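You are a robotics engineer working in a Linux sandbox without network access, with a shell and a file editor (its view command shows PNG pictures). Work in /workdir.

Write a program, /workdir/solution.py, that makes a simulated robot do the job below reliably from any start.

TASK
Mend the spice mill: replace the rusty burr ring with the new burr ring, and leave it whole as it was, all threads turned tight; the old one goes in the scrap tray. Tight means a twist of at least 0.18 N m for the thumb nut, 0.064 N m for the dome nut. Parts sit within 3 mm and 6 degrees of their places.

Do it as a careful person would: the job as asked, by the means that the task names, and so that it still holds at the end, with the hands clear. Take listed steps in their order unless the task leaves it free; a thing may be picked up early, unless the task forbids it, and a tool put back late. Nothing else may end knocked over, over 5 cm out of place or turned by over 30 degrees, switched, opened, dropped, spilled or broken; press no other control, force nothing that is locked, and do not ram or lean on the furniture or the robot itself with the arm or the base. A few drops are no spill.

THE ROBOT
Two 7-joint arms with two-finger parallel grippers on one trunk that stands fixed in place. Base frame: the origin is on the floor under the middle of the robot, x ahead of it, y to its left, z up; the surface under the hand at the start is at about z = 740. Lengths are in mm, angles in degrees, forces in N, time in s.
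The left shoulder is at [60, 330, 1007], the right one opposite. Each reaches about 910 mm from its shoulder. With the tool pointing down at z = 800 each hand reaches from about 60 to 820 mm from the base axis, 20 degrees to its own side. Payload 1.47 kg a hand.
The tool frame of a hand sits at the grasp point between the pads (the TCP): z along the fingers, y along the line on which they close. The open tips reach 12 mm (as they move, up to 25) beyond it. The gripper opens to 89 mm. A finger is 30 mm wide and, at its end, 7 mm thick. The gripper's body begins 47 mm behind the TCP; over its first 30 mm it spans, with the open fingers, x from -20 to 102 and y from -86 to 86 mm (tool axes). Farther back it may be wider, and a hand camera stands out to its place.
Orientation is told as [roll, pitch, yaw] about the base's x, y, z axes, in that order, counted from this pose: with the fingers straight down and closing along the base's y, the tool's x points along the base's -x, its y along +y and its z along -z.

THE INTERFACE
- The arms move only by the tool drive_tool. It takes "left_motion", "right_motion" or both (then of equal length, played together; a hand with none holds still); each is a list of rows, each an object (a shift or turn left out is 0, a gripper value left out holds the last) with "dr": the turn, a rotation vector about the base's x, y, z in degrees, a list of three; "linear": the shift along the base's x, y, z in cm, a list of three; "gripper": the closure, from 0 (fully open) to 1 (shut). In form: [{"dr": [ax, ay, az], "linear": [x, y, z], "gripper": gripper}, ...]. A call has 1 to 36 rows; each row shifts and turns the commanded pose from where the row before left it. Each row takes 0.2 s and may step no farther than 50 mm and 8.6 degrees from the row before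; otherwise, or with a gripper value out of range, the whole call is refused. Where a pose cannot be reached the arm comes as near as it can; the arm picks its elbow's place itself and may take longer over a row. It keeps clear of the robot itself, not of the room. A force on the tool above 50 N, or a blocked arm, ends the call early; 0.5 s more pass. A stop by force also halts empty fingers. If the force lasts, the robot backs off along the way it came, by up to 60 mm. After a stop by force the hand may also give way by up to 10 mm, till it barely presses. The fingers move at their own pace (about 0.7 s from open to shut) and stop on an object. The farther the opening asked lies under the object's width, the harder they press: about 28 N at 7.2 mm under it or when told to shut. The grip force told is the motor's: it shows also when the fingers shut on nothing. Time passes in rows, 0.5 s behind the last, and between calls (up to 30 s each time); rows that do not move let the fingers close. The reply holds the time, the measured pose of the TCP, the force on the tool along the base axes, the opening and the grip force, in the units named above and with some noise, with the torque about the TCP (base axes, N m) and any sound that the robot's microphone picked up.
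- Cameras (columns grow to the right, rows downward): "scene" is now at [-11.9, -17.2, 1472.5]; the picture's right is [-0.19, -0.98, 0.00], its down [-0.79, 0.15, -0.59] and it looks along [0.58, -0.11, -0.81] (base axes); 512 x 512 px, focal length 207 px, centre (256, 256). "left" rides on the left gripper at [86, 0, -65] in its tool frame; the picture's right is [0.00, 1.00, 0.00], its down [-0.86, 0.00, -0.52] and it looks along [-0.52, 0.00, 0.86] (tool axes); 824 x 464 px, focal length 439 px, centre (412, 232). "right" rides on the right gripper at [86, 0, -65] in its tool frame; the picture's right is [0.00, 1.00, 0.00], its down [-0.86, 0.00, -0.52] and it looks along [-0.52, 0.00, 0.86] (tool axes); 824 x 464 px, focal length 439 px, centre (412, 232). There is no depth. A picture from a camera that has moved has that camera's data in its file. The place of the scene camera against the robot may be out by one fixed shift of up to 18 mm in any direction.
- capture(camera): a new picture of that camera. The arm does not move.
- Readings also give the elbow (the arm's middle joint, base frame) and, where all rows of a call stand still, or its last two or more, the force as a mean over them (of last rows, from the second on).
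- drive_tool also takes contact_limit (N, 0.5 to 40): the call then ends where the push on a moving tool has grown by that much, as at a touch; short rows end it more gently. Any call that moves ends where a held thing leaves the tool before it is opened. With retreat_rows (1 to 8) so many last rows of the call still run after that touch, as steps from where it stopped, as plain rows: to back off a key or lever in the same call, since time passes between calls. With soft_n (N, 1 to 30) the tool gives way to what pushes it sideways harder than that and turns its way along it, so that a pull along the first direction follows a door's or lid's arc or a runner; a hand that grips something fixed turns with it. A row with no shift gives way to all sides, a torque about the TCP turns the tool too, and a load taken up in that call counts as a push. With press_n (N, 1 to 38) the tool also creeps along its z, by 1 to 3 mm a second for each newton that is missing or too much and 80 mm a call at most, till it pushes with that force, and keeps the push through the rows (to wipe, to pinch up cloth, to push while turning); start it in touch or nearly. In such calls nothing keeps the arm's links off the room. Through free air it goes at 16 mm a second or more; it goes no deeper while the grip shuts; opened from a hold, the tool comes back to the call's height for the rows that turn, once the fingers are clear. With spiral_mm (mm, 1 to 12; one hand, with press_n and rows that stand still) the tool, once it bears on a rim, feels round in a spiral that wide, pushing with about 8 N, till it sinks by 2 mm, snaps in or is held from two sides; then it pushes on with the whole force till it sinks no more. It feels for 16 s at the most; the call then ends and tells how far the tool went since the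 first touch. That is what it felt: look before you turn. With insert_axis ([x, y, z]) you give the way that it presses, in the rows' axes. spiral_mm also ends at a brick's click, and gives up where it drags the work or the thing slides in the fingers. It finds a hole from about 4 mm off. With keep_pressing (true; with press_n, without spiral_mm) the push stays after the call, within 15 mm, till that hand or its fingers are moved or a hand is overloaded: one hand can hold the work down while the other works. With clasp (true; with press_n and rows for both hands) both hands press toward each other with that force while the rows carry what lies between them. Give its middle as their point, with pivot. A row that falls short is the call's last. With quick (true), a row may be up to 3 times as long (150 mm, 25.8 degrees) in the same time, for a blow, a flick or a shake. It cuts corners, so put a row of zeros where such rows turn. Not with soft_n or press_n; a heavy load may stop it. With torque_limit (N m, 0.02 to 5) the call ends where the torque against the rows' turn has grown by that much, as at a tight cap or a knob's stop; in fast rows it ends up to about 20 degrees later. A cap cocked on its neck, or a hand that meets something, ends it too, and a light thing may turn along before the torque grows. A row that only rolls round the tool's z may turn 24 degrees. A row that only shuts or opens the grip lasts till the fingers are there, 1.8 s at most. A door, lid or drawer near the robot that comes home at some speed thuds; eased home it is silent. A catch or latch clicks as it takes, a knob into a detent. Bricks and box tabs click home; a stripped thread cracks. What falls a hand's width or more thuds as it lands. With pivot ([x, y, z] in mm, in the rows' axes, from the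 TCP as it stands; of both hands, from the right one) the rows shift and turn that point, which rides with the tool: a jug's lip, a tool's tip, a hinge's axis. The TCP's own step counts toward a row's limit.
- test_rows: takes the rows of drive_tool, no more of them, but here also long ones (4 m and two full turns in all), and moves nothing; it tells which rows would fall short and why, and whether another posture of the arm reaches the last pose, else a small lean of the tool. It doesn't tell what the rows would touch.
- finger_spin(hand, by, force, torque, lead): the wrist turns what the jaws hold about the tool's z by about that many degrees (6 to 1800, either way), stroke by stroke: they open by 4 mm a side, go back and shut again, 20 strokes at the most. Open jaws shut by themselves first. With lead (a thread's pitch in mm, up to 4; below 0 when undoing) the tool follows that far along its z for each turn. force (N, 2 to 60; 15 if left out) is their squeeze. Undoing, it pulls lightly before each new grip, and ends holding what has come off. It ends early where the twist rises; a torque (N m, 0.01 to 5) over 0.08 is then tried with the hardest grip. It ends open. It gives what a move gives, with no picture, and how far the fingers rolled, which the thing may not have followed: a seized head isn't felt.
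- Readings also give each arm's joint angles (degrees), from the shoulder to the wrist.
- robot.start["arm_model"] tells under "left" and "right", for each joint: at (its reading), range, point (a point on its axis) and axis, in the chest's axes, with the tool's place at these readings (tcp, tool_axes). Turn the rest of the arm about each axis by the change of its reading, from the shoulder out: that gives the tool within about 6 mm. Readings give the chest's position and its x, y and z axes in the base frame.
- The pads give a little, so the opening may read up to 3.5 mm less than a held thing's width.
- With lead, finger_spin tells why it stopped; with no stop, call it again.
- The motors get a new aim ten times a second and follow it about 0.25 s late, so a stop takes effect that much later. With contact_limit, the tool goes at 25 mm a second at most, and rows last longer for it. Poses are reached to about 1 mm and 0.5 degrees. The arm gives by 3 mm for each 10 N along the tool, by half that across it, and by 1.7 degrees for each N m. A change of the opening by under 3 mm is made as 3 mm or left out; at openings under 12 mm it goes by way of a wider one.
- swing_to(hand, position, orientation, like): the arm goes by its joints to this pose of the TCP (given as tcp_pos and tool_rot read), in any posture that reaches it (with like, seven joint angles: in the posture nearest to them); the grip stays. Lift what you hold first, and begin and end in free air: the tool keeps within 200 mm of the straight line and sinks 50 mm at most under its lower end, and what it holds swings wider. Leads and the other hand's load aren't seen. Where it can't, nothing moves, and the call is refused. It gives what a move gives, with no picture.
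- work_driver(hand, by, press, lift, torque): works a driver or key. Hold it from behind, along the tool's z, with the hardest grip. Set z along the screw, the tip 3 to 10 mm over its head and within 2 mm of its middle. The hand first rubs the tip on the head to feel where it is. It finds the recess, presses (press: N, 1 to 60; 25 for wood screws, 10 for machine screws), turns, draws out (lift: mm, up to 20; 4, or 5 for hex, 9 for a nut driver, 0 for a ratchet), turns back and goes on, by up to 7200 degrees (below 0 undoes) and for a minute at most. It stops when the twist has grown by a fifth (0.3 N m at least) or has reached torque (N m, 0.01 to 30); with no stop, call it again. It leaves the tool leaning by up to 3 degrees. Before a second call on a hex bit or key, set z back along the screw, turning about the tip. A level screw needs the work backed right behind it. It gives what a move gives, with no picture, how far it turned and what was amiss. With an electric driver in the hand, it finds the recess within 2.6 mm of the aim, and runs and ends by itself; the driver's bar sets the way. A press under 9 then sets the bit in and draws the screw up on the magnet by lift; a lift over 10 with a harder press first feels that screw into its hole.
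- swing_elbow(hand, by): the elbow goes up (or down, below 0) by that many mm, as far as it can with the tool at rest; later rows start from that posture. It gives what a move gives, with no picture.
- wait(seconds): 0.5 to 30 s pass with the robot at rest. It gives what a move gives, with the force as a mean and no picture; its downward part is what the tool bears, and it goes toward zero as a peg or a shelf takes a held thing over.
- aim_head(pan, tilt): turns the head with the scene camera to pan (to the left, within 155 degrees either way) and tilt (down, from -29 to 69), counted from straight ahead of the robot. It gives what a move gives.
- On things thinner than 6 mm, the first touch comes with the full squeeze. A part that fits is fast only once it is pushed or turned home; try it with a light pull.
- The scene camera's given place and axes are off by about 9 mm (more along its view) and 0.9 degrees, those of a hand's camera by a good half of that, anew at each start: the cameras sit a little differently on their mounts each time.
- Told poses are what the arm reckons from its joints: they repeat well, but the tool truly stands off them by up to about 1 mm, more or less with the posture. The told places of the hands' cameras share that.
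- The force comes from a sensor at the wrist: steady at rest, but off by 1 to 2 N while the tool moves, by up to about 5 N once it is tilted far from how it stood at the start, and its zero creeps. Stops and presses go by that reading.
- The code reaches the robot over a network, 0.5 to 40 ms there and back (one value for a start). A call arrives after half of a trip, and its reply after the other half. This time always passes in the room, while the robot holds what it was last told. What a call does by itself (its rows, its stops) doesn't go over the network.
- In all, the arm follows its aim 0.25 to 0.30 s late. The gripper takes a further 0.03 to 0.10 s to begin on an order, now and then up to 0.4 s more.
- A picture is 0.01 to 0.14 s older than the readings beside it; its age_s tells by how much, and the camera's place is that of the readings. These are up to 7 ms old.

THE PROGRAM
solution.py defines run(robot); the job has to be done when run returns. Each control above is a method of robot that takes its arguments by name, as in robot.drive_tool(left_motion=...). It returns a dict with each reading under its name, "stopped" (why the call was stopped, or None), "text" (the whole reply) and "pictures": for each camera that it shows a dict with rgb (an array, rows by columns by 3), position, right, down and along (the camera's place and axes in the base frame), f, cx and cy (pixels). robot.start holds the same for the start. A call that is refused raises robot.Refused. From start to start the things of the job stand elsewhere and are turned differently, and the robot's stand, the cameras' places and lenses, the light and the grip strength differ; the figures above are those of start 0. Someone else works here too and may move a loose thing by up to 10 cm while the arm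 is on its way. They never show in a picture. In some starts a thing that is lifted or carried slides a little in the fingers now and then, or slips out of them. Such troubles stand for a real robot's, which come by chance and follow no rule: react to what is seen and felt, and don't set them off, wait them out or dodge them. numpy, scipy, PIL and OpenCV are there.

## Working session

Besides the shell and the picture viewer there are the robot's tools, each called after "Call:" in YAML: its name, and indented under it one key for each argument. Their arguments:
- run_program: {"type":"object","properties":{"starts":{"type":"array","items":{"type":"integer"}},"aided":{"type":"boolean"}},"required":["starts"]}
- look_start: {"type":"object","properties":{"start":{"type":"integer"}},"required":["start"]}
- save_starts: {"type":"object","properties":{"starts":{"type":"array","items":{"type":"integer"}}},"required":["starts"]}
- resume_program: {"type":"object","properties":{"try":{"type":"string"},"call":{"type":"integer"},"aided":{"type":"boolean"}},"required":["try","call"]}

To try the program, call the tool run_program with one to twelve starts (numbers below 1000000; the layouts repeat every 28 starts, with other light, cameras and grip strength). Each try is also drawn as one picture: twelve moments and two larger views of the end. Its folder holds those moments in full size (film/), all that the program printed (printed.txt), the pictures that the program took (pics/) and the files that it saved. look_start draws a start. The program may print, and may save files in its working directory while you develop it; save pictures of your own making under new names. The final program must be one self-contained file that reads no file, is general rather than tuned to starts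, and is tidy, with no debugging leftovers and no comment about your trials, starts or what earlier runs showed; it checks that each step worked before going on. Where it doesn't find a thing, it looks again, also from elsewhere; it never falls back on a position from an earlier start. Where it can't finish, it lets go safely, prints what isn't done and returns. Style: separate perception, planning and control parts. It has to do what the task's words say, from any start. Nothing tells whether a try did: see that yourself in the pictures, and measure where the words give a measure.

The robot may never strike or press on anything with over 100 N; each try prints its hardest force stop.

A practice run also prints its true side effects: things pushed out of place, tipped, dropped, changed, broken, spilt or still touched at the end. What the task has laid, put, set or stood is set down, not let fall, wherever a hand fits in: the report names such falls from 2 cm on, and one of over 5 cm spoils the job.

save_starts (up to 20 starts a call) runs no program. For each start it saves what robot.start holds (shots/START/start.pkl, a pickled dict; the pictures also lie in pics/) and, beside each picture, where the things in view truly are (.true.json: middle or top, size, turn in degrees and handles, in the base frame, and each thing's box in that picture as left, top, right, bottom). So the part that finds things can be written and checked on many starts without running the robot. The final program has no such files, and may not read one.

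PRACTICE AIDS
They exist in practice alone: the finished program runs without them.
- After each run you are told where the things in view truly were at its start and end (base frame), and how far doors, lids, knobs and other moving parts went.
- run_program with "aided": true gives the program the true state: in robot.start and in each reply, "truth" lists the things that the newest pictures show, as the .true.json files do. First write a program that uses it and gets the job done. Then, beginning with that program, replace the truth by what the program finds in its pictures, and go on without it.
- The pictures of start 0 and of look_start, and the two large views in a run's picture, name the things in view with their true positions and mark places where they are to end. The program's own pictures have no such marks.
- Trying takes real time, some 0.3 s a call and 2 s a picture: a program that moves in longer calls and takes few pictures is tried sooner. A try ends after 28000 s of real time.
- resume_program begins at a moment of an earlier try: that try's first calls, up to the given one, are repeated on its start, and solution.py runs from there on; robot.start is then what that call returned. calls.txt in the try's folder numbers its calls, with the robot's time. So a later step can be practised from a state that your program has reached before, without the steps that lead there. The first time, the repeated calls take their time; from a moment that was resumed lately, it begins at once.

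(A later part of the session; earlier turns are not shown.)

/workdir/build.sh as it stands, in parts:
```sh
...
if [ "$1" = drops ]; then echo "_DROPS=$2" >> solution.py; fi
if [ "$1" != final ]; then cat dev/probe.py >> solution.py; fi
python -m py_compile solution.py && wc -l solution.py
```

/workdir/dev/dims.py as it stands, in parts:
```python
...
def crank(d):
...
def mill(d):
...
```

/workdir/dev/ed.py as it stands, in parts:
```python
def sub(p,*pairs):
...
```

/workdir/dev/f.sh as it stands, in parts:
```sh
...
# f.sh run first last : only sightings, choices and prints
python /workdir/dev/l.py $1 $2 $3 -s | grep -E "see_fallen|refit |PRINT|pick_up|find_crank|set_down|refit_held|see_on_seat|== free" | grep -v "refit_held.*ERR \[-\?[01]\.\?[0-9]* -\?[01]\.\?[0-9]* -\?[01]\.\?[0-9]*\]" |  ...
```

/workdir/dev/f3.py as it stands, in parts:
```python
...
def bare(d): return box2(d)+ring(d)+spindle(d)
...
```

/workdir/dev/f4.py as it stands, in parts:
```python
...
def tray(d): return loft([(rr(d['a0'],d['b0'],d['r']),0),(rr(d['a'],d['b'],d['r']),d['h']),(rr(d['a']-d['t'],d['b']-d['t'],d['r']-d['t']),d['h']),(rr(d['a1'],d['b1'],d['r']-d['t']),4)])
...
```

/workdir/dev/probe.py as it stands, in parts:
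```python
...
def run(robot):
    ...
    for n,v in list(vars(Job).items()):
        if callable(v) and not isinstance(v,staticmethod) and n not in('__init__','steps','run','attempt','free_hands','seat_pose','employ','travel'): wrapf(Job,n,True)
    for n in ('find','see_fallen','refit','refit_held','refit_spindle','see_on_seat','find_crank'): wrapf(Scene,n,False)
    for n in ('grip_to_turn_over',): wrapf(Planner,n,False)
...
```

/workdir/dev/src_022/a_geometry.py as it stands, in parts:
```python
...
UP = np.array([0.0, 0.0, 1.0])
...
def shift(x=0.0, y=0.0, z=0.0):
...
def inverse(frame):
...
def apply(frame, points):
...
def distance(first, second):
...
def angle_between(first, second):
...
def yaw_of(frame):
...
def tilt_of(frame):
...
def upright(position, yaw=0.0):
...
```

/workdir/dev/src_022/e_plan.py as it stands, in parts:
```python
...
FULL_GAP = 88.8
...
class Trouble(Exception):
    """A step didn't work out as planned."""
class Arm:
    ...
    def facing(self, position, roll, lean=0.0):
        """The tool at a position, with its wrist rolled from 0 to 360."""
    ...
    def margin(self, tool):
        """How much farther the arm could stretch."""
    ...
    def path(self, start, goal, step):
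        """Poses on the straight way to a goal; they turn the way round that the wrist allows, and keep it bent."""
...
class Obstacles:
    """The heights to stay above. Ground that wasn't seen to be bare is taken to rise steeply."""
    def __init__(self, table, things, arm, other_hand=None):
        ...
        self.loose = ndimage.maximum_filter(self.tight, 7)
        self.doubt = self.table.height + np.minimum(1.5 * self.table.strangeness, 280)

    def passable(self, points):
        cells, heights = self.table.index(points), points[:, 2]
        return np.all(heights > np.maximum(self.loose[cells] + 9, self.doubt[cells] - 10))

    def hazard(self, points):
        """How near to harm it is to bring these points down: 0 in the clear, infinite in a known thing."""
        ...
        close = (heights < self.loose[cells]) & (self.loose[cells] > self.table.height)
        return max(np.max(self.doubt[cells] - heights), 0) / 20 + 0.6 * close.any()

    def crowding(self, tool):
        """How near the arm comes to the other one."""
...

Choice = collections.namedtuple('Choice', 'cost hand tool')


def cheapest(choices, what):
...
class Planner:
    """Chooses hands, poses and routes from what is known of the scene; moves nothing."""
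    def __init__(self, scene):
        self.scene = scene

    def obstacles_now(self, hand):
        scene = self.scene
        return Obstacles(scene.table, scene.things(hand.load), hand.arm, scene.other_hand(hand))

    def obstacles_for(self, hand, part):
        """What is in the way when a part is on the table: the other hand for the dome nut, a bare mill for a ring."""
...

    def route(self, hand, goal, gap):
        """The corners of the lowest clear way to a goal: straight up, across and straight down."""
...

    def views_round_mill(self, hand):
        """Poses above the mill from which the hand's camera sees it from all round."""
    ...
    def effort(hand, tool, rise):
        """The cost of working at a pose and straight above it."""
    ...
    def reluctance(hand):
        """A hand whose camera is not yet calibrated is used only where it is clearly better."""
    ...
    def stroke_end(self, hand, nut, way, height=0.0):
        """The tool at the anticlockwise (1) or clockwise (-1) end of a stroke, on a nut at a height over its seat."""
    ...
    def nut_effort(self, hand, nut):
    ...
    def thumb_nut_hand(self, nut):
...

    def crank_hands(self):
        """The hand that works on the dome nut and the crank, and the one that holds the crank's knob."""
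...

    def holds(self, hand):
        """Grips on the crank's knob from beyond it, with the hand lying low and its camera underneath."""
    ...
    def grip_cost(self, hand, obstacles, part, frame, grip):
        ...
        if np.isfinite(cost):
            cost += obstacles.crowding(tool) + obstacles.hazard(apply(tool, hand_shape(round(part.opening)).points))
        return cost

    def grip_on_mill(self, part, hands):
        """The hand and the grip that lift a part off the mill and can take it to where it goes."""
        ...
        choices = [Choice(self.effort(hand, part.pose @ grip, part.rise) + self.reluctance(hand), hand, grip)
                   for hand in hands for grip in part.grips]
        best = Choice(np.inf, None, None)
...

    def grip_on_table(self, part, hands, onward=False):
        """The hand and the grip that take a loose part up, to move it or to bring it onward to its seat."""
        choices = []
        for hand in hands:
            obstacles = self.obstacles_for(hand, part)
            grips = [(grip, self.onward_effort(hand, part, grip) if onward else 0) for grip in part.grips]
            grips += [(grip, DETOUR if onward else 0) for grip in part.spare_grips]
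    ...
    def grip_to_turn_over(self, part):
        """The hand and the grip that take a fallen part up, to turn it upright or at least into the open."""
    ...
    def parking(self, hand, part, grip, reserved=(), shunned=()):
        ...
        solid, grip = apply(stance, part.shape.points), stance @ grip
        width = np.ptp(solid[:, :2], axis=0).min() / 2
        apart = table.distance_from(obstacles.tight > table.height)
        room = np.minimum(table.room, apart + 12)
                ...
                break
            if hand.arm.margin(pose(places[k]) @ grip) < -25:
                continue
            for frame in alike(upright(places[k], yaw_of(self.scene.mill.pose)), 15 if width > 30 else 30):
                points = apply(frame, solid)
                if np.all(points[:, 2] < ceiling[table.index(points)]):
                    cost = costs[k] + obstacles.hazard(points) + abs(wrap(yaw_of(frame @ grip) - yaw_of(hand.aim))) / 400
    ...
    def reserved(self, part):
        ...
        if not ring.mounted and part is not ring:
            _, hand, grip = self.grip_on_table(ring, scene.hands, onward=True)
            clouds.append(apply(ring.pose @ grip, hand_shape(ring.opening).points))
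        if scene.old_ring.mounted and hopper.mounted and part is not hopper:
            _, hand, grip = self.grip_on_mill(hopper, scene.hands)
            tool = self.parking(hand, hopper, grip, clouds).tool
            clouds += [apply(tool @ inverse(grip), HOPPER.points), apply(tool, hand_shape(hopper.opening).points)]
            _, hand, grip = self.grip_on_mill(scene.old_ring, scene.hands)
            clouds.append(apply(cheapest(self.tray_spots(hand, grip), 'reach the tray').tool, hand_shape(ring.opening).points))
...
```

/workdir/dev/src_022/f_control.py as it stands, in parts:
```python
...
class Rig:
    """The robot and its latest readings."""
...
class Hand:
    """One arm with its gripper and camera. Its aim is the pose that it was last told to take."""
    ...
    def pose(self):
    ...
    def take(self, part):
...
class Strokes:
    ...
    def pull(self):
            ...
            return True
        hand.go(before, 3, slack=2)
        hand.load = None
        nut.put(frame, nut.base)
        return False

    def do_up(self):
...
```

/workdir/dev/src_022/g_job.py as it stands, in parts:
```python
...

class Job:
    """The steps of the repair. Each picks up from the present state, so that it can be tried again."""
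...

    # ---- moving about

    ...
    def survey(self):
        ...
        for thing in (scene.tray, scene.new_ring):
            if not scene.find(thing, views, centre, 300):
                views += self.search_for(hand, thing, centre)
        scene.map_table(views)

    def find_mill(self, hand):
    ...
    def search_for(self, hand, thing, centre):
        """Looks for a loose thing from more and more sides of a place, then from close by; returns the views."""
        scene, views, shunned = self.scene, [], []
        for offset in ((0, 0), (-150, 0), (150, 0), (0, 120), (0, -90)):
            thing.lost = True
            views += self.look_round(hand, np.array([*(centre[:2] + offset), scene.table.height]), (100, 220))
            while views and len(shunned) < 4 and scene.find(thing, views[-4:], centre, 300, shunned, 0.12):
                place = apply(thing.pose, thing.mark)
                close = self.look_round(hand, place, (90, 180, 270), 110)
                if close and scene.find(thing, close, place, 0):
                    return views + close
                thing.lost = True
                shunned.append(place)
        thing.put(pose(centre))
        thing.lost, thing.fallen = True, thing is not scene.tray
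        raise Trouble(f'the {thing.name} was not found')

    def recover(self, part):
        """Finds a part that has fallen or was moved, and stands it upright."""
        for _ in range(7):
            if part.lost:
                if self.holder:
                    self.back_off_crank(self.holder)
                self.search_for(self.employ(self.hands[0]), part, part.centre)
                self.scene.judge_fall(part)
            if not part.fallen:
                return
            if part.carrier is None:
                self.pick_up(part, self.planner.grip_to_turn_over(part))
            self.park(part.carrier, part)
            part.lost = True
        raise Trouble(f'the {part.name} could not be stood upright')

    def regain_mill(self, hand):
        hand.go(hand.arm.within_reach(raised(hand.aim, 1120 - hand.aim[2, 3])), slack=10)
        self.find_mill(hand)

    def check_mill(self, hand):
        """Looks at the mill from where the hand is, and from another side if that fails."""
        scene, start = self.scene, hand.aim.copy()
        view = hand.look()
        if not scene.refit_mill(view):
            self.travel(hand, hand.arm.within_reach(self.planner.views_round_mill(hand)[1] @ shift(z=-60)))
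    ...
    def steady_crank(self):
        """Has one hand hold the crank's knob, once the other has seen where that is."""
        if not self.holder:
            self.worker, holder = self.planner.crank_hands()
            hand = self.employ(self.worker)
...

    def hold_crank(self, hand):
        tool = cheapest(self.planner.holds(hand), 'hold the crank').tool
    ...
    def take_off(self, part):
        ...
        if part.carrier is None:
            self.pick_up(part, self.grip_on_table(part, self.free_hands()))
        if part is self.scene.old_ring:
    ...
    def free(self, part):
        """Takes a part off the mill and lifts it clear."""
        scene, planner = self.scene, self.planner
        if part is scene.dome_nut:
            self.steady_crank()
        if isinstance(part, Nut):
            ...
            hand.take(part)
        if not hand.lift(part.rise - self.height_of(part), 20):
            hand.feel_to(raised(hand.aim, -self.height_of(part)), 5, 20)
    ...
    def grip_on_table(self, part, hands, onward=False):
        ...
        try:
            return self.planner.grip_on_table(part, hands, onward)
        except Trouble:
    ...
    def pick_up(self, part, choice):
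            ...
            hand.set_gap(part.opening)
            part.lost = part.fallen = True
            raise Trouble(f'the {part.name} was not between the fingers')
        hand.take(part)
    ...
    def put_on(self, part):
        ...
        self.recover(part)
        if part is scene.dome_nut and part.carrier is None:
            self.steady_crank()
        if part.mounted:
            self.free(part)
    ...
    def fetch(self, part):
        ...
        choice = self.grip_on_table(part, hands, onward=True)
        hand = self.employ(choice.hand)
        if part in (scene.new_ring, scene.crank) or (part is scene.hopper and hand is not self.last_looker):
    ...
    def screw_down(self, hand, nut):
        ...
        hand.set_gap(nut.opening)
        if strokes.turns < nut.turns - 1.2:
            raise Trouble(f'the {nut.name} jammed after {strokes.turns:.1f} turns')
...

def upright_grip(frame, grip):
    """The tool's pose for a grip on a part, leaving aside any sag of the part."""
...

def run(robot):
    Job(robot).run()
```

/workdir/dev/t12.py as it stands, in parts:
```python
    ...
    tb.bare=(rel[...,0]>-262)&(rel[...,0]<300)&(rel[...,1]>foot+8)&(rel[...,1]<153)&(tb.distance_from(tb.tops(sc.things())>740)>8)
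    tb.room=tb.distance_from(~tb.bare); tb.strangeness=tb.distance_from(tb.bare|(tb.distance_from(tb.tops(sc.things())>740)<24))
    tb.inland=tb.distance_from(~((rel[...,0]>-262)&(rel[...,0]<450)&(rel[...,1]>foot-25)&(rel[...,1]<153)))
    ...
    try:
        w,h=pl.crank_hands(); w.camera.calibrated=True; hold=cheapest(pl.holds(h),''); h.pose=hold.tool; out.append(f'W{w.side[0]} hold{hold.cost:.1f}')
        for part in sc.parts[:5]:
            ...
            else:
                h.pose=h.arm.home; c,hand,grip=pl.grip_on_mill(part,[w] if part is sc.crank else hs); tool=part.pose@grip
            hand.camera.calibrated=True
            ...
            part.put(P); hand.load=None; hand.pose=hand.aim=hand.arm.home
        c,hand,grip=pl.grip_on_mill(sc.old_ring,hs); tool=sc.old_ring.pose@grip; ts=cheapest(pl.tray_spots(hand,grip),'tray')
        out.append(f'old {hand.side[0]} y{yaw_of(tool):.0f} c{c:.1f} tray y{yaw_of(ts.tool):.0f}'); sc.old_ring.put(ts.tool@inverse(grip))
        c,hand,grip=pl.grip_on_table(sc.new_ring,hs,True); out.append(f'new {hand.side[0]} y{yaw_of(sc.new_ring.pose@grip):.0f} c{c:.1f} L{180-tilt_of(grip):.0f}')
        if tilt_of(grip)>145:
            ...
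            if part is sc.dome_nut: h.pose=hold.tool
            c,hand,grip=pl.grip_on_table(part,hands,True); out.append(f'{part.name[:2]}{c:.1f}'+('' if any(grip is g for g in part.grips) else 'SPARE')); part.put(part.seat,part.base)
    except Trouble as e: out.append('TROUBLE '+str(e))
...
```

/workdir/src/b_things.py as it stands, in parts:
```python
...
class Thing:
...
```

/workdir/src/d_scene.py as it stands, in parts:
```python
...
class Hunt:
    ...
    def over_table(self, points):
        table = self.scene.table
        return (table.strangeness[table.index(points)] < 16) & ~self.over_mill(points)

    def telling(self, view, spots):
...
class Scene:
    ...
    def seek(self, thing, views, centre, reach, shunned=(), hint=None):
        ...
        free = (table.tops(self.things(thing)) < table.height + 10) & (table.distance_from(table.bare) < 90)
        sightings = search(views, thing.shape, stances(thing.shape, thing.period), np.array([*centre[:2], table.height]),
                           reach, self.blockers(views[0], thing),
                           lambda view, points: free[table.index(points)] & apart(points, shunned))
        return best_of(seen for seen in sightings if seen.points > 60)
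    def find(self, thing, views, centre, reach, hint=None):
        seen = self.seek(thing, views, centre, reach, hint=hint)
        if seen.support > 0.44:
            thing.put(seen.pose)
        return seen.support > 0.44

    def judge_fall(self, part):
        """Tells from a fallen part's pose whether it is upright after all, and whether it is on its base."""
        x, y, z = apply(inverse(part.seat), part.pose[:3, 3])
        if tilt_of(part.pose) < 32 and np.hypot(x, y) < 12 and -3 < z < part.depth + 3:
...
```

```bash
cd /workdir && cat > /tmp/e5.py <<'E'
import sys; sys.path.insert(0,'/workdir/dev')
from ed import sub
sub('src/d_scene.py',
('''        sightings = search(views, thing.shape, stances(thing.shape, thing.period), np.array([*centre[:2], table.height]),
                           reach, self.blockers(views[0], thing),
''','''        family = [stance @ shift(*-thing.mark[:2]) for stance in stances(thing.shape, thing.period)]
        sightings = search(views, thing.shape, family, np.array([*centre[:2], table.height]), reach,
                           self.blockers(views[0], thing),
'''),
('''        seen = self.seek(thing, views, centre, reach, hint=hint)
        if seen.support > 0.44:
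            thing.put(seen.pose)
        return seen.support > 0.44
''','''        seen = self.seek(thing, views, centre, reach, hint=hint)
        if seen.support < (0.42 if thing.fallen else 0.44):
            return False
        thing.put(seen.pose)
        if thing.fallen:
            self.judge_fall(thing)
        return True
'''))
sub('src/e_plan.py',
('np.minimum(1.5 * self.table.strangeness, 280)','np.minimum(1.85 * self.table.strangeness, 280)'),
('self.doubt[cells] - 10))','self.doubt[cells]))'),
('heights), 0) / 20 + 0.6','heights), 0) / 14 + 0.6'),
('''Choice = collections.namedtuple('Choice', 'cost hand tool')
''','''Choice = collections.namedtuple('Choice', 'cost hand tool')
PosedHand = collections.namedtuple('PosedHand', 'arm pose shape')
'''),
('''        self.scene = scene

    def obstacles_now''','''        self.scene = scene
        self.worker = self.holding = None
        self.failed_grips = []

    def obstacles_now'''),
(('''    def obstacles_for(self''','''    def route('''),
'''    def obstacles_for(self, hand, part, other_hand=None):
        """What is in the way when a part is on the table; a ring is handled while the mill is bare."""
        scene = self.scene
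        gone = [other for other in scene.parts if other.carrier and part.shape is RING]
        return Obstacles(scene.table, scene.things(part, *gone), hand.arm, other_hand)

'''),
(('''    def crank_hands(self)''','''    def holds(self'''),
'''    def share_work(self):
        """Settles which hand works on the dome nut and the crank, and how the other one holds the crank's knob."""
        scene = self.scene
        grip = scene.crank.pose @ scene.crank.grips[0]
        choices = [Choice(max(self.nut_effort(worker, scene.dome_nut), self.effort(worker, grip, scene.crank.rise))
                          + self.reluctance(worker) + hold.cost, worker, PosedHand(holder.arm, hold.tool, hand_shape(24)))
                   for worker, holder in (scene.hands, scene.hands[::-1]) for hold in self.holds(holder)]
        _, self.worker, self.holding = cheapest(choices, 'hold the crank and turn the dome nut')

    def hands_for(self, part):
        """The hands that may work on a part at the mill."""
        if part.base is self.scene.spindle:
            return [self.worker]
        return [self.thumb_nut_hand(part)] if isinstance(part, Nut) else self.scene.hands

'''),
('''            cost += obstacles.crowding(tool) + obstacles.hazard(apply(tool, hand_shape(round(part.opening)).points))
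''','''            cost += obstacles.crowding(tool) + obstacles.hazard(apply(tool, hand_shape(round(part.opening)).points))
            cost += 3 * sum(distance(tool, failed) < 15 and angle_between(tool, failed) < 30 for failed in self.failed_grips)
'''),
('def grip_on_mill(self, part, hands):','def grip_on_mill(self, part):'),
('''                   for hand in hands for grip in part.grips]''','''                   for hand in self.hands_for(part) for grip in part.grips]'''),
('def grip_on_table(self, part, hands, onward=False):','def grip_on_table(self, part, onward=False):'),
('''        for hand in hands:
            obstacles = self.obstacles_for(hand, part)
            grips = [(grip''','''        for hand in self.hands_for(part):
            obstacles = self.obstacles_for(hand, part, self.scene.other_hand(hand) if part is self.scene.dome_nut else None)
            grips = [(grip'''),
('''        table = self.scene.table
        obstacles = self.obstacles_for(hand, part)
        ceiling''','''        table, takers = self.scene.table, [taker.arm for taker in self.hands_for(part)]
        obstacles = self.obstacles_for(hand, part, self.holding if part is self.scene.dome_nut and not part.fallen else None)
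        ceiling'''),
('''            if hand.arm.margin(pose(places[k]) @ grip) < -25:
                continue
''','''            if hand.arm.margin(pose(places[k]) @ grip) < -25:
                continue
            if part.fallen and all(arm.margin(arm.facing(places[k] + 50 * UP, 180)) < 10 + length / 2 for arm in takers):
                continue
'''),
("        width = np.ptp(solid[:, :2], axis=0).min() / 2\n","        width, length = np.sort(np.ptp(solid[:, :2], axis=0)) * [0.5, 1]\n"),
('self.grip_on_table(ring, scene.hands, onward=True)','self.grip_on_table(ring, onward=True)'),
('self.grip_on_mill(hopper, scene.hands)','self.grip_on_mill(hopper)'),
('self.grip_on_mill(scene.old_ring, scene.hands)','self.grip_on_mill(scene.old_ring)'))
sub('src/f_control.py',
('''        hand.go(before, 3, slack=2)
        hand.load = None
        nut.put(frame, nut.base)
''','''        hand.load = None
        nut.put(frame, nut.base)
        hand.go(before, 3, slack=2)
'''))
sub('src/g_job.py',
(('''class Job:''','''    # ---- moving about'''),
'''Step = collections.namedtuple('Step', 'name action')


class Job:
    """The steps of the repair. Each picks up from the present state, so that it can be tried again."""

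    TRIES = 10

    def __init__(self, robot):
        rig = Rig(robot)
        self.hands = [Hand(rig, 'left'), Hand(rig, 'right')]
        self.scene = scene = Scene(self.hands)
        self.planner = Planner(scene)
        self.holder = self.last_looker = None
        self.crank_yaw = 0.0
        upper_parts = [scene.dome_nut, scene.crank, *scene.thumb_nuts, scene.hopper]
        self.steps = [Step('look over the mill and the table', self.survey),
                      *map(self.taking_off, [*upper_parts, scene.old_ring]),
                      *map(self.putting_on, [scene.new_ring, *reversed(upper_parts)]),
                      Step('clear the hands', self.clear_hands)]

    def taking_off(self, part):
        return Step(f'take off the {part.name}', functools.partial(self.take_off, part))

    def putting_on(self, part):
        return Step(f'put on the {part.name}', functools.partial(self.put_on, part))

    def run(self):
        failures = collections.Counter()
        while self.steps and failures[self.steps[0]] < self.TRIES:
            step = self.steps[0]
            if self.attempt(step):
                self.steps.remove(step)
            else:
                failures[step] += 1
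        if not self.steps:
            print('The mill is mended, and the rusty ring is in the scrap tray.')
            return
        for _ in range(2):
            self.attempt(Step('let go safely', self.let_go))
        print('Not done:', '; '.join(step.name for step in self.steps))

    def attempt(self, step):
        try:
            for hand in self.free_hands():
                hand.loosen()
            step.action()
        except (Trouble, self.hands[0].rig.robot.Refused) as trouble:
            print(f'Trying to {step.name}: {trouble}.')
            return False
        return True

'''),
('''            if not scene.find(thing, views, centre, 300):
                views += self.search_for(hand, thing, centre)
        scene.map_table(views)
''','''            if not scene.find(thing, views, centre, 350):
                views += self.search_for(hand, thing, centre)
        scene.map_table(views)
        self.planner.share_work()
'''),
(('''        scene, views, shunned = self.scene, [], []''','''    def regain_mill'''),
'''        scene, views, shunned = self.scene, [], []
        thing.lost = True
        for offset in ((0, 0), (-150, 0), (150, 0), (0, 120), (0, -90)):
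            views += self.look_round(hand, np.array([*(centre[:2] + offset), scene.table.height]), (100, 220))
            for _ in range(2 if views else 0):
                guess = scene.seek(thing, views[-4:], centre, 350, shunned)
                if guess.support < 0.32:
                    break
                place = apply(guess.pose, thing.mark)
                close = self.look_round(hand, place, (90, 180, 270), 110)
                if close and scene.find(thing, close, place, 25, guess.pose):
                    return views + close
                shunned.append(place)
        thing.fallen = isinstance(thing, Part) and not thing.fallen
        raise Trouble(f'the {thing.name} was not found')

    def recover(self, part):
        """Finds a part that has fallen or was moved, and stands it upright."""
        for _ in range(16):
            if not (part.lost or part.fallen):
                return
            if self.holder:
                self.back_off_crank(self.holder)
                self.scene.crank.fallen = True
            if part.lost or part.mounted:
                self.search_for(self.employ(self.hands[0]), part, part.centre)
            else:
                self.turn_over(part)
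        raise Trouble(f'the {part.name} could not be stood upright')

    def turn_over(self, part):
        """Takes a fallen part up and leaves it in the open, as upright as the hand can turn it."""
        if part.carrier is None:
            part.lost = True
            choice = self.planner.grip_to_turn_over(part)
            part.lost = False
            self.pick_up(part, choice)
        self.park(part.carrier, part)
        part.lost = True

'''),
(('''        if not self.holder:
            self.worker, holder''','''    def hold_crank'''),
'''        hand, views = self.employ(self.planner.worker), []
        for tool in self.planner.views_round_mill(hand)[3::-1]:
            self.travel(hand, tool, FULL_GAP)
            views.append(self.check_mill(hand))
            if self.scene.find_crank(views):
                self.send_home(hand)
                return self.hold_crank(self.scene.other_hand(hand))
        raise Trouble('the crank was not seen')

'''),
("self.pick_up(part, self.grip_on_table(part, self.free_hands()))","self.pick_up(part, self.grip_on_table(part))"),
(('''        if part is scene.dome_nut:
            self.steady_crank()''','''        if not hand.lift(part.rise'''),
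'''        if part is scene.dome_nut and not self.holder:
            self.steady_crank()
        if isinstance(part, Nut):
            hand, height = self.employ(planner.hands_for(part)[0]), self.height_of(part)
            start = self.close_on_mill(hand, part, lambda: planner.stroke_end(hand, part, -1, height))
            Strokes(hand, part, start, 1, np.clip(part.turns - height, 0, part.turns)).undo()
        else:
            _, hand, grip = planner.grip_on_mill(part)
            self.close_on_mill(self.employ(hand), part, lambda: part.pose @ grip)
            if self.holder:
                self.back_off_crank(self.holder)
            hand.take(part)
            if tilt_of(part.pose) > 6:
                hand.feel_to(upright(part.pose[:3, 3] + UP, yaw_of(part.pose)) @ inverse(part.local), 8, 0)
'''),
('def grip_on_table(self, part, hands, onward=False):','def grip_on_table(self, part, onward=False):'),
('self.planner.grip_on_table(part, hands, onward)','self.planner.grip_on_table(part, onward)'),
('''            part.lost = True
            raise Trouble(f'the {part.name} was not where''','''            part.lost = part.fallen = True
            raise Trouble(f'the {part.name} was not where'''),
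('''            part.lost = part.fallen = True
            raise Trouble(f'the {part.name} was not between''','''            self.planner.failed_grips.append(tool)
            part.lost = part.fallen = True
            raise Trouble(f'the {part.name} was not between'''),
('''        if part is scene.dome_nut and part.carrier is None:
            self.steady_crank()
''','''        if part is scene.dome_nut and (part.mounted or not self.holder):
            self.steps[:0] = [self.taking_off(part), self.putting_on(scene.crank)]
            raise Trouble('the crank has to be seated anew, as it sags while nothing holds it')
'''),
(('''        scene, planner = self.scene, self.planner
        if part in (scene.dome_nut''','''        hand = self.employ(choice.hand)'''),
'''        scene, choice = self.scene, self.grip_on_table(part, onward=True)
'''),
('nut.turns - 1.2:','nut.turns - 0.8:'),
(('''def upright_grip''','''def run(robot)'''),''))
sub('dev/probe.py',
("('__init__','steps','run','attempt',","('__init__','taking_off','putting_on','run','attempt',"),
("('find','see_fallen',","('seek','find',"))
E
python /tmp/e5.py; sed -i 's/see_fallen|/seek|/; s/s\/see_fallen \[a-z \]\* -> seen\/SF\//s\/seek [a-z ]* -> seen\/SF\//' dev/f.sh; cat dev/f.sh; grep -n "worker" src/g_job.py; python - <<'E'
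s=open('/workdir/dev/t12.py').read()
s=s.replace("tb.strangeness=tb.distance_from(tb.bare|","tb.strangeness=tb.strangeness_beyond(tb.bare|")
s=s.replace("w,h=pl.crank_hands();","pl.share_work(); w=pl.worker; h=sc.other_hand(w);")
s=s.replace("pl.grip_on_mill(part,[w] if part is sc.crank else hs)","pl.grip_on_mill(part)").replace("pl.grip_on_mill(sc.old_ring,hs)","pl.grip_on_mill(sc.old_ring)")
s=s.replace("(sc.new_ring,hs,True)","(sc.new_ring,True)").replace("(part,hands,True)","(part,True)")
open('/workdir/dev/t12.py','w').write(s)
E
cd dev; (OMP_NUM_THREADS=1 timeout 570 python t12.py $(seq 0 2 27) > /tmp/a.txt 2>&1 & OMP_NUM_THREADS=1 timeout 570 python t12.py $(seq 1 2 27) > /tmp/b.txt 2>&1; wait); cat /tmp/a.txt /tmp/b.txt | sed 's/\. / /g; s/\.\]/]/g; s/  */ /g; s/\[ /[/g; s/ y-\?[0-9]*//g' | sort -n
```

```text
#!/bin/bash
# f.sh run first last : only sightings, choices and prints
python /workdir/dev/l.py $1 $2 $3 -s | grep -E "seek|refit |PRINT|pick_up|find_crank|set_down|refit_held|see_on_seat|== free" | grep -v "refit_held.*ERR \[-\?[01]\.\?[0-9]* -\?[01]\.\?[0-9]* -\?[01]\.\?[0-9]*\]" | sed 's/Trying to//; s/seek [a-z ]* -> seen/SF/; s/ ERR.* ty/ ty/' | cut -c1-${W:-130}
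197:        hand, views = self.employ(self.planner.worker), []
0 m[555 -30] r[173 -19]|Wl hold0.6|do l [128 56] c0.3|cr l [-56 -136] c0.1|th l [136 104] c0.0|th l [120 8] c1.4|ho l [-168 24] c0.0|old l c0.2 tray|new l c1.1 L40|ho0.0|th1.4|th0.0|cr0.1|do0.4|5s
1 m[555 20] r[262 15]|Wl hold0.3|do l [128 40] c0.0|cr l [-120 -120] c0.0|th l [128 -8] c1.1|th l [144 88] c0.0|ho r [168 -104] c0.9|old l c0.6 tray|new l c0.3 L48|ho0.9|th0.0|th1.1|cr0.0|do0.2|11s
2 m[555 170] r[26 -134]|Wl hold0.0|do l [128 104] c0.0|cr l [128 -104] c0.0|th l [-144 32] c0.4|th l [-168 72] c0.5|ho l [160 0] c0.0|old l c0.8 tray|new l c2.2 L40|ho0.0|th0.5|th0.5|cr0.0|do0.0|5s
3 m[605 20] r[133 49]|Wl hold0.0|do l [112 120] c0.0|cr l [-152 96] c0.2|th l [-32 -136] c0.8|th l [8 -112] c1.0|ho l [-144 -128] c0.0|old l c0.6 tray|new l c4.6 L14|ledge [-40 40 0] l c0.2 L48|ho0.0|th5.1SPARE|th2.3|cr0.2|do0.0|11s
4 m[655 -30] r[157 -42]|Wr hold0.0|do r [72 -136] c0.1|cr r [-8 -136] c0.7|th l [-96 -128] c0.6|th l [-80 120] c0.6|ho r [-176 80] c0.0|old l c0.2 tray|new r c4.5 L29|ledge [-40 40 0] l c0.0 L48|ho0.9|th0.6|th1.0|cr0.7|do0.1|4s
5 m[605 170] r[-143 -14]|Wl hold0.0|do l [112 120] c0.0|cr l [-152 64] c0.3|th l [128 -56] c0.7|th l [-64 -128] c0.0|ho l [152 32] c0.9|old l c0.6 tray|new l c1.2 L40|ho0.9|th0.0|th0.7|cr0.3|do0.0|11s
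6 m[605 20] r[216 54]|Wl hold0.0|do l [128 72] c0.9|cr l [-56 -136] c0.1|th l [120 120] c0.2|th l [-80 -120] c0.6|ho l [-168 64] c0.0|old l c0.4 tray|new l c0.2 L40|ho0.0|th0.6|th0.2|cr0.1|do1.1|5s
7 m[605 -30] r[222 -39]|Wl hold0.3|do l [112 112] c0.6|cr l [-72 -128] c0.0|th l [-192 -136] c0.0|th l [-144 -136] c0.6|ho l [-160 88] c0.0|old l c0.4 tray|new r c3.1 L40|ho0.6|th0.6|th0.0|cr0.0|do0.6|5s
8 m[655 170] r[170 -90]|Wl hold0.1|do l [104 120] c0.5|cr l [-72 -128] c0.0|th l [-168 -136] c0.0|th l [0 -136] c0.8|ho l [-160 88] c0.0|old l c0.6 tray|new l c0.2 L40|ho0.0|th2.9|th0.0|cr0.0|do1.2|7s
9 m[555 20] r[127 -101]|Wl hold0.3|do l [80 128] c0.0|cr l [-120 -128] c0.0|th l [-176 72] c0.3|th l [-128 72] c0.8|ho l [160 40] c0.9|old l c1.1 tray|new l c4.1 L14|ledge [-40 40 0] l c0.5 L48|ho0.9|th0.8|th0.3|cr0.0|do0.0|11s
10 m[605 170] r[163 -42]|Wl hold0.0|do l [128 40] c0.0|cr l [72 -128] c0.2|th l [-80 -136] c0.0|th l [136 96] c0.0|ho l [-168 56] c0.0|old l c0.6 tray|new l c4.0 L14|ledge [-40 40 0] l c0.5 L48|ho0.0|th0.0|th0.0|cr0.2|do1.7|5s
11 m[655 -30] r[138 123]|Wr hold0.0|do r [72 -136] c0.1|cr r [-8 -136] c0.7|th l [-72 -128] c1.4|th l [-80 120] c0.6|ho r [-176 64] c0.0|old l c0.5 tray|new l c3.8 L40|ho0.9|th0.6|th1.6|cr0.7|do0.1|4s
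12 m[605 120] r[156 30]|Wl hold0.0|do l [120 104] c0.0|cr l [-120 -128] c0.0|th l [120 -40] c0.8|th l [48 -128] c0.6|ho l [-152 96] c0.0|old l c0.6 tray|new l c0.6 L40|ho0.0|th1.2|th0.8|cr0.0|do0.0|7s
13 m[555 20] r[191 -68]|Wl hold0.3|do l [128 40] c0.0|cr l [144 -0] c1.6|th l [144 88] c0.0|th l [-56 -128] c0.8|ho l [-168 32] c0.0|old l c0.4 tray|new l c0.1 L40|ho0.0|th0.6|th0.0|cr1.6|do0.2|5s
14 m[605 20] r[158 11]|Wl hold0.0|do l [128 88] c0.8|cr l [-72 -128] c0.0|th l [0 -136] c1.4|th l [88 128] c0.0|ho l [-168 80] c0.0|old l c0.3 tray|new l c4.1 L21|ledge [-40 40 0] l c0.2 L48|ho0.0|th0.2|th3.5|cr0.0|do0.8|5s
15 m[505 170] r[212 64]|Wl hold0.0|do l [144 32] c0.0|cr l [56 -136] c0.1|th l [-144 56] c0.7|th l [-88 -128] c0.2|ho l [176 -64] c0.0|old l c1.0 tray|new l c0.4 L40|ho0.0|th0.2|th1.3|cr0.1|do0.4|3s
16 m[705 170] r[155 25]|Wl hold0.3|do l [40 128] c1.1|cr l [-56 -136] c0.1|th l [-80 -120] c0.6|th l [-80 120] c0.6|ho l [-176 48] c0.0|old l c0.3 tray|new l c5.2 L29|ledge [-40 40 0] l c0.0 L48|ho0.9|th0.6|th0.6|cr0.1|do4.8|5s
17 m[605 120] r[4 152]|Wl hold0.0|do l [128 88] c0.0|cr l [136 32] c0.9|th l [128 -32] c1.0|th l [48 -128] c0.6|ho l [-168 72] c0.0|old l c0.5 tray|new l c4.0 L0|ledge [-40 40 0] l c0.4 L48|ho0.0|th1.2|th1.0|cr0.9|do0.4|7s
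18 m[655 120] r[-147 -22]|Wl hold0.1|do l [104 120] c0.6|cr l [-56 -136] c0.1|th l [-216 0] c0.2|th l [24 -136] c1.6|ho l [-160 88] c0.0|old l c0.3 tray|new l c0.4 L40|ho0.0|th1.4|th0.2|cr0.1|do0.9|6s
19 m[655 -30] r[-207 -2]|Wr hold0.0|do r [72 -136] c0.1|cr r [-136 24] c0.5|th l [-136 -16] c0.6|th l [-88 -128] c0.6|ho r [-152 112] c0.0|old l c0.1 tray|new r c0.4 L40|ho0.9|th0.6|th0.6|cr0.5|do0.1|5s
20 m[555 20] r[138 -111]|Wl hold0.3|do l [112 120] c0.0|cr l [-120 -128] c0.0|th l [-160 72] c0.3|th l [0 -136] c0.8|ho l [160 32] c1.0|old l c0.6 tray|new l c0.8 L40|ho1.0|th0.6|th0.3|cr0.0|do0.0|9s
21 m[555 120] r[127 -128]|Wl hold0.0|do l [144 -56] c0.3|cr l [-144 40] c0.4|th l [-88 -128] c0.0|th l [56 -136] c0.0|ho l [168 40] c0.2|old l c0.7 tray|new l c0.7 L40|ho0.2|th0.6|th0.0|cr0.4|do2.6|6s
22 m[505 70] r[168 -99]|Wl hold0.1|do l [128 96] c0.0|cr l [72 -128] c0.0|th l [-144 64] c0.4|th l [-88 -128] c0.0|ho l [160 8] c0.0|old l c0.8 tray|new l c0.9 L40|ho0.0|th0.0|th0.4|cr0.0|do0.0|5s
23 m[605 120] r[150 2]|Wl hold0.0|do l [128 88] c0.0|cr l [-72 -128] c0.0|th l [-176 -128] c0.0|th l [48 -128] c0.6|ho l [-152 96] c0.0|old l c0.6 tray|new l c4.0 L14|ledge [-40 40 0] l c0.4 L48|ho0.0|th1.2|th0.0|cr0.0|do0.4|6s
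24 m[555 120] r[237 -19]|Wl hold0.0|do l [152 -8] c0.0|cr l [128 -72] c0.3|th l [-120 -128] c0.0|th l [80 -128] c0.0|ho l [160 80] c0.0|old l c0.7 tray|new l c0.1 L40|ho0.0|th0.0|th0.0|cr0.3|do1.5|5s
25 m[555 170] r[155 70]|Wl hold0.0|do l [104 120] c0.0|cr l [-152 48] c0.4|th l [64 -136] c0.0|th l [-64 -128] c0.6|ho l [168 -64] c0.6|old l c0.9 tray|new l c0.7 L40|ho0.6|th0.6|th0.6|cr0.4|do0.0|10s
26 m[655 70] r[-6 -125]|Wl hold0.0|do l [104 120] c0.9|cr l [-80 -136] c0.7|th l [-224 -144] c0.0|th l [-48 128] c0.8|ho l [-160 80] c0.0|old l c0.9 tray|new l c2.7 L40|ho0.5|th4.1|th0.0|cr0.7|do0.9|5s
27 m[555 20] r[223 9]|Wl hold0.3|do l [128 40] c0.0|cr l [-72 -128] c0.0|th l [128 -24] c0.7|th l [144 88] c0.0|ho l [-168 80] c0.0|old l c0.5 tray|new l c0.3 L40|ho0.0|th0.0|th0.7|cr0.0|do0.2|4s
```

```bash
cd /workdir; ls; ls dev; wc -l src/*.py; cat build.sh
```

```text
__pycache__
build.sh
dev
pics
runs
shots
solution.py
src
start0
base.py
cache
cal10.npy
cal12.npy
cal13.npy
cal23.npy
cal24.npy
cal38.npy
cal41.npy
cal51.npy
cams0.pkl
cases.py
d.pkl
d2.pkl
d2.py
dimfit.py
dims.py
e1.py
e10.py
e11.py
e12.py
e2.py
e3.py
e4.py
e5.py
e6.py
e7.py
e8.py
e9.py
ed.py
f.sh
f1.py
f2.py
f3.py
f4.py
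geo.py
h.py
j.py
l.py
lay.py
lay2.py
lg.py
ll
m0.png
m12.png
m16.png
m20.png
m24.png
m4.png
m8.png
mech.py
mont.py
moved.py
off.py
probe.py
rec.py
rp.py
show.py
src_021
src_022
t1.py
t10.py
t11.py
t12.py
t13.py
t14.py
t15.py
t16.py
t17.py
t18.py
t19.py
t2.py
t20.py
t3.py
t4.py
t5.py
t6.py
t7.py
t8.py
t9.py
v.png
v2.png
   186 src/a_geometry.py
   224 src/b_things.py
   381 src/c_vision.py
   347 src/d_scene.py
   395 src/e_plan.py
   342 src/f_control.py
   493 src/g_job.py
  2368 total
#!/bin/bash
# build.sh [final | probe | replay FOLDER CALLS]
cd /workdir; cat src/*.py > solution.py
if [ "$1" = replay ]; then echo "_REPLAY=('/workdir/runs/$2',$3)" >> solution.py; fi
if [ "$1" = drops ]; then echo "_DROPS=$2" >> solution.py; fi
if [ "$1" != final ]; then cat dev/probe.py >> solution.py; fi
python -m py_compile solution.py && wc -l solution.py
```

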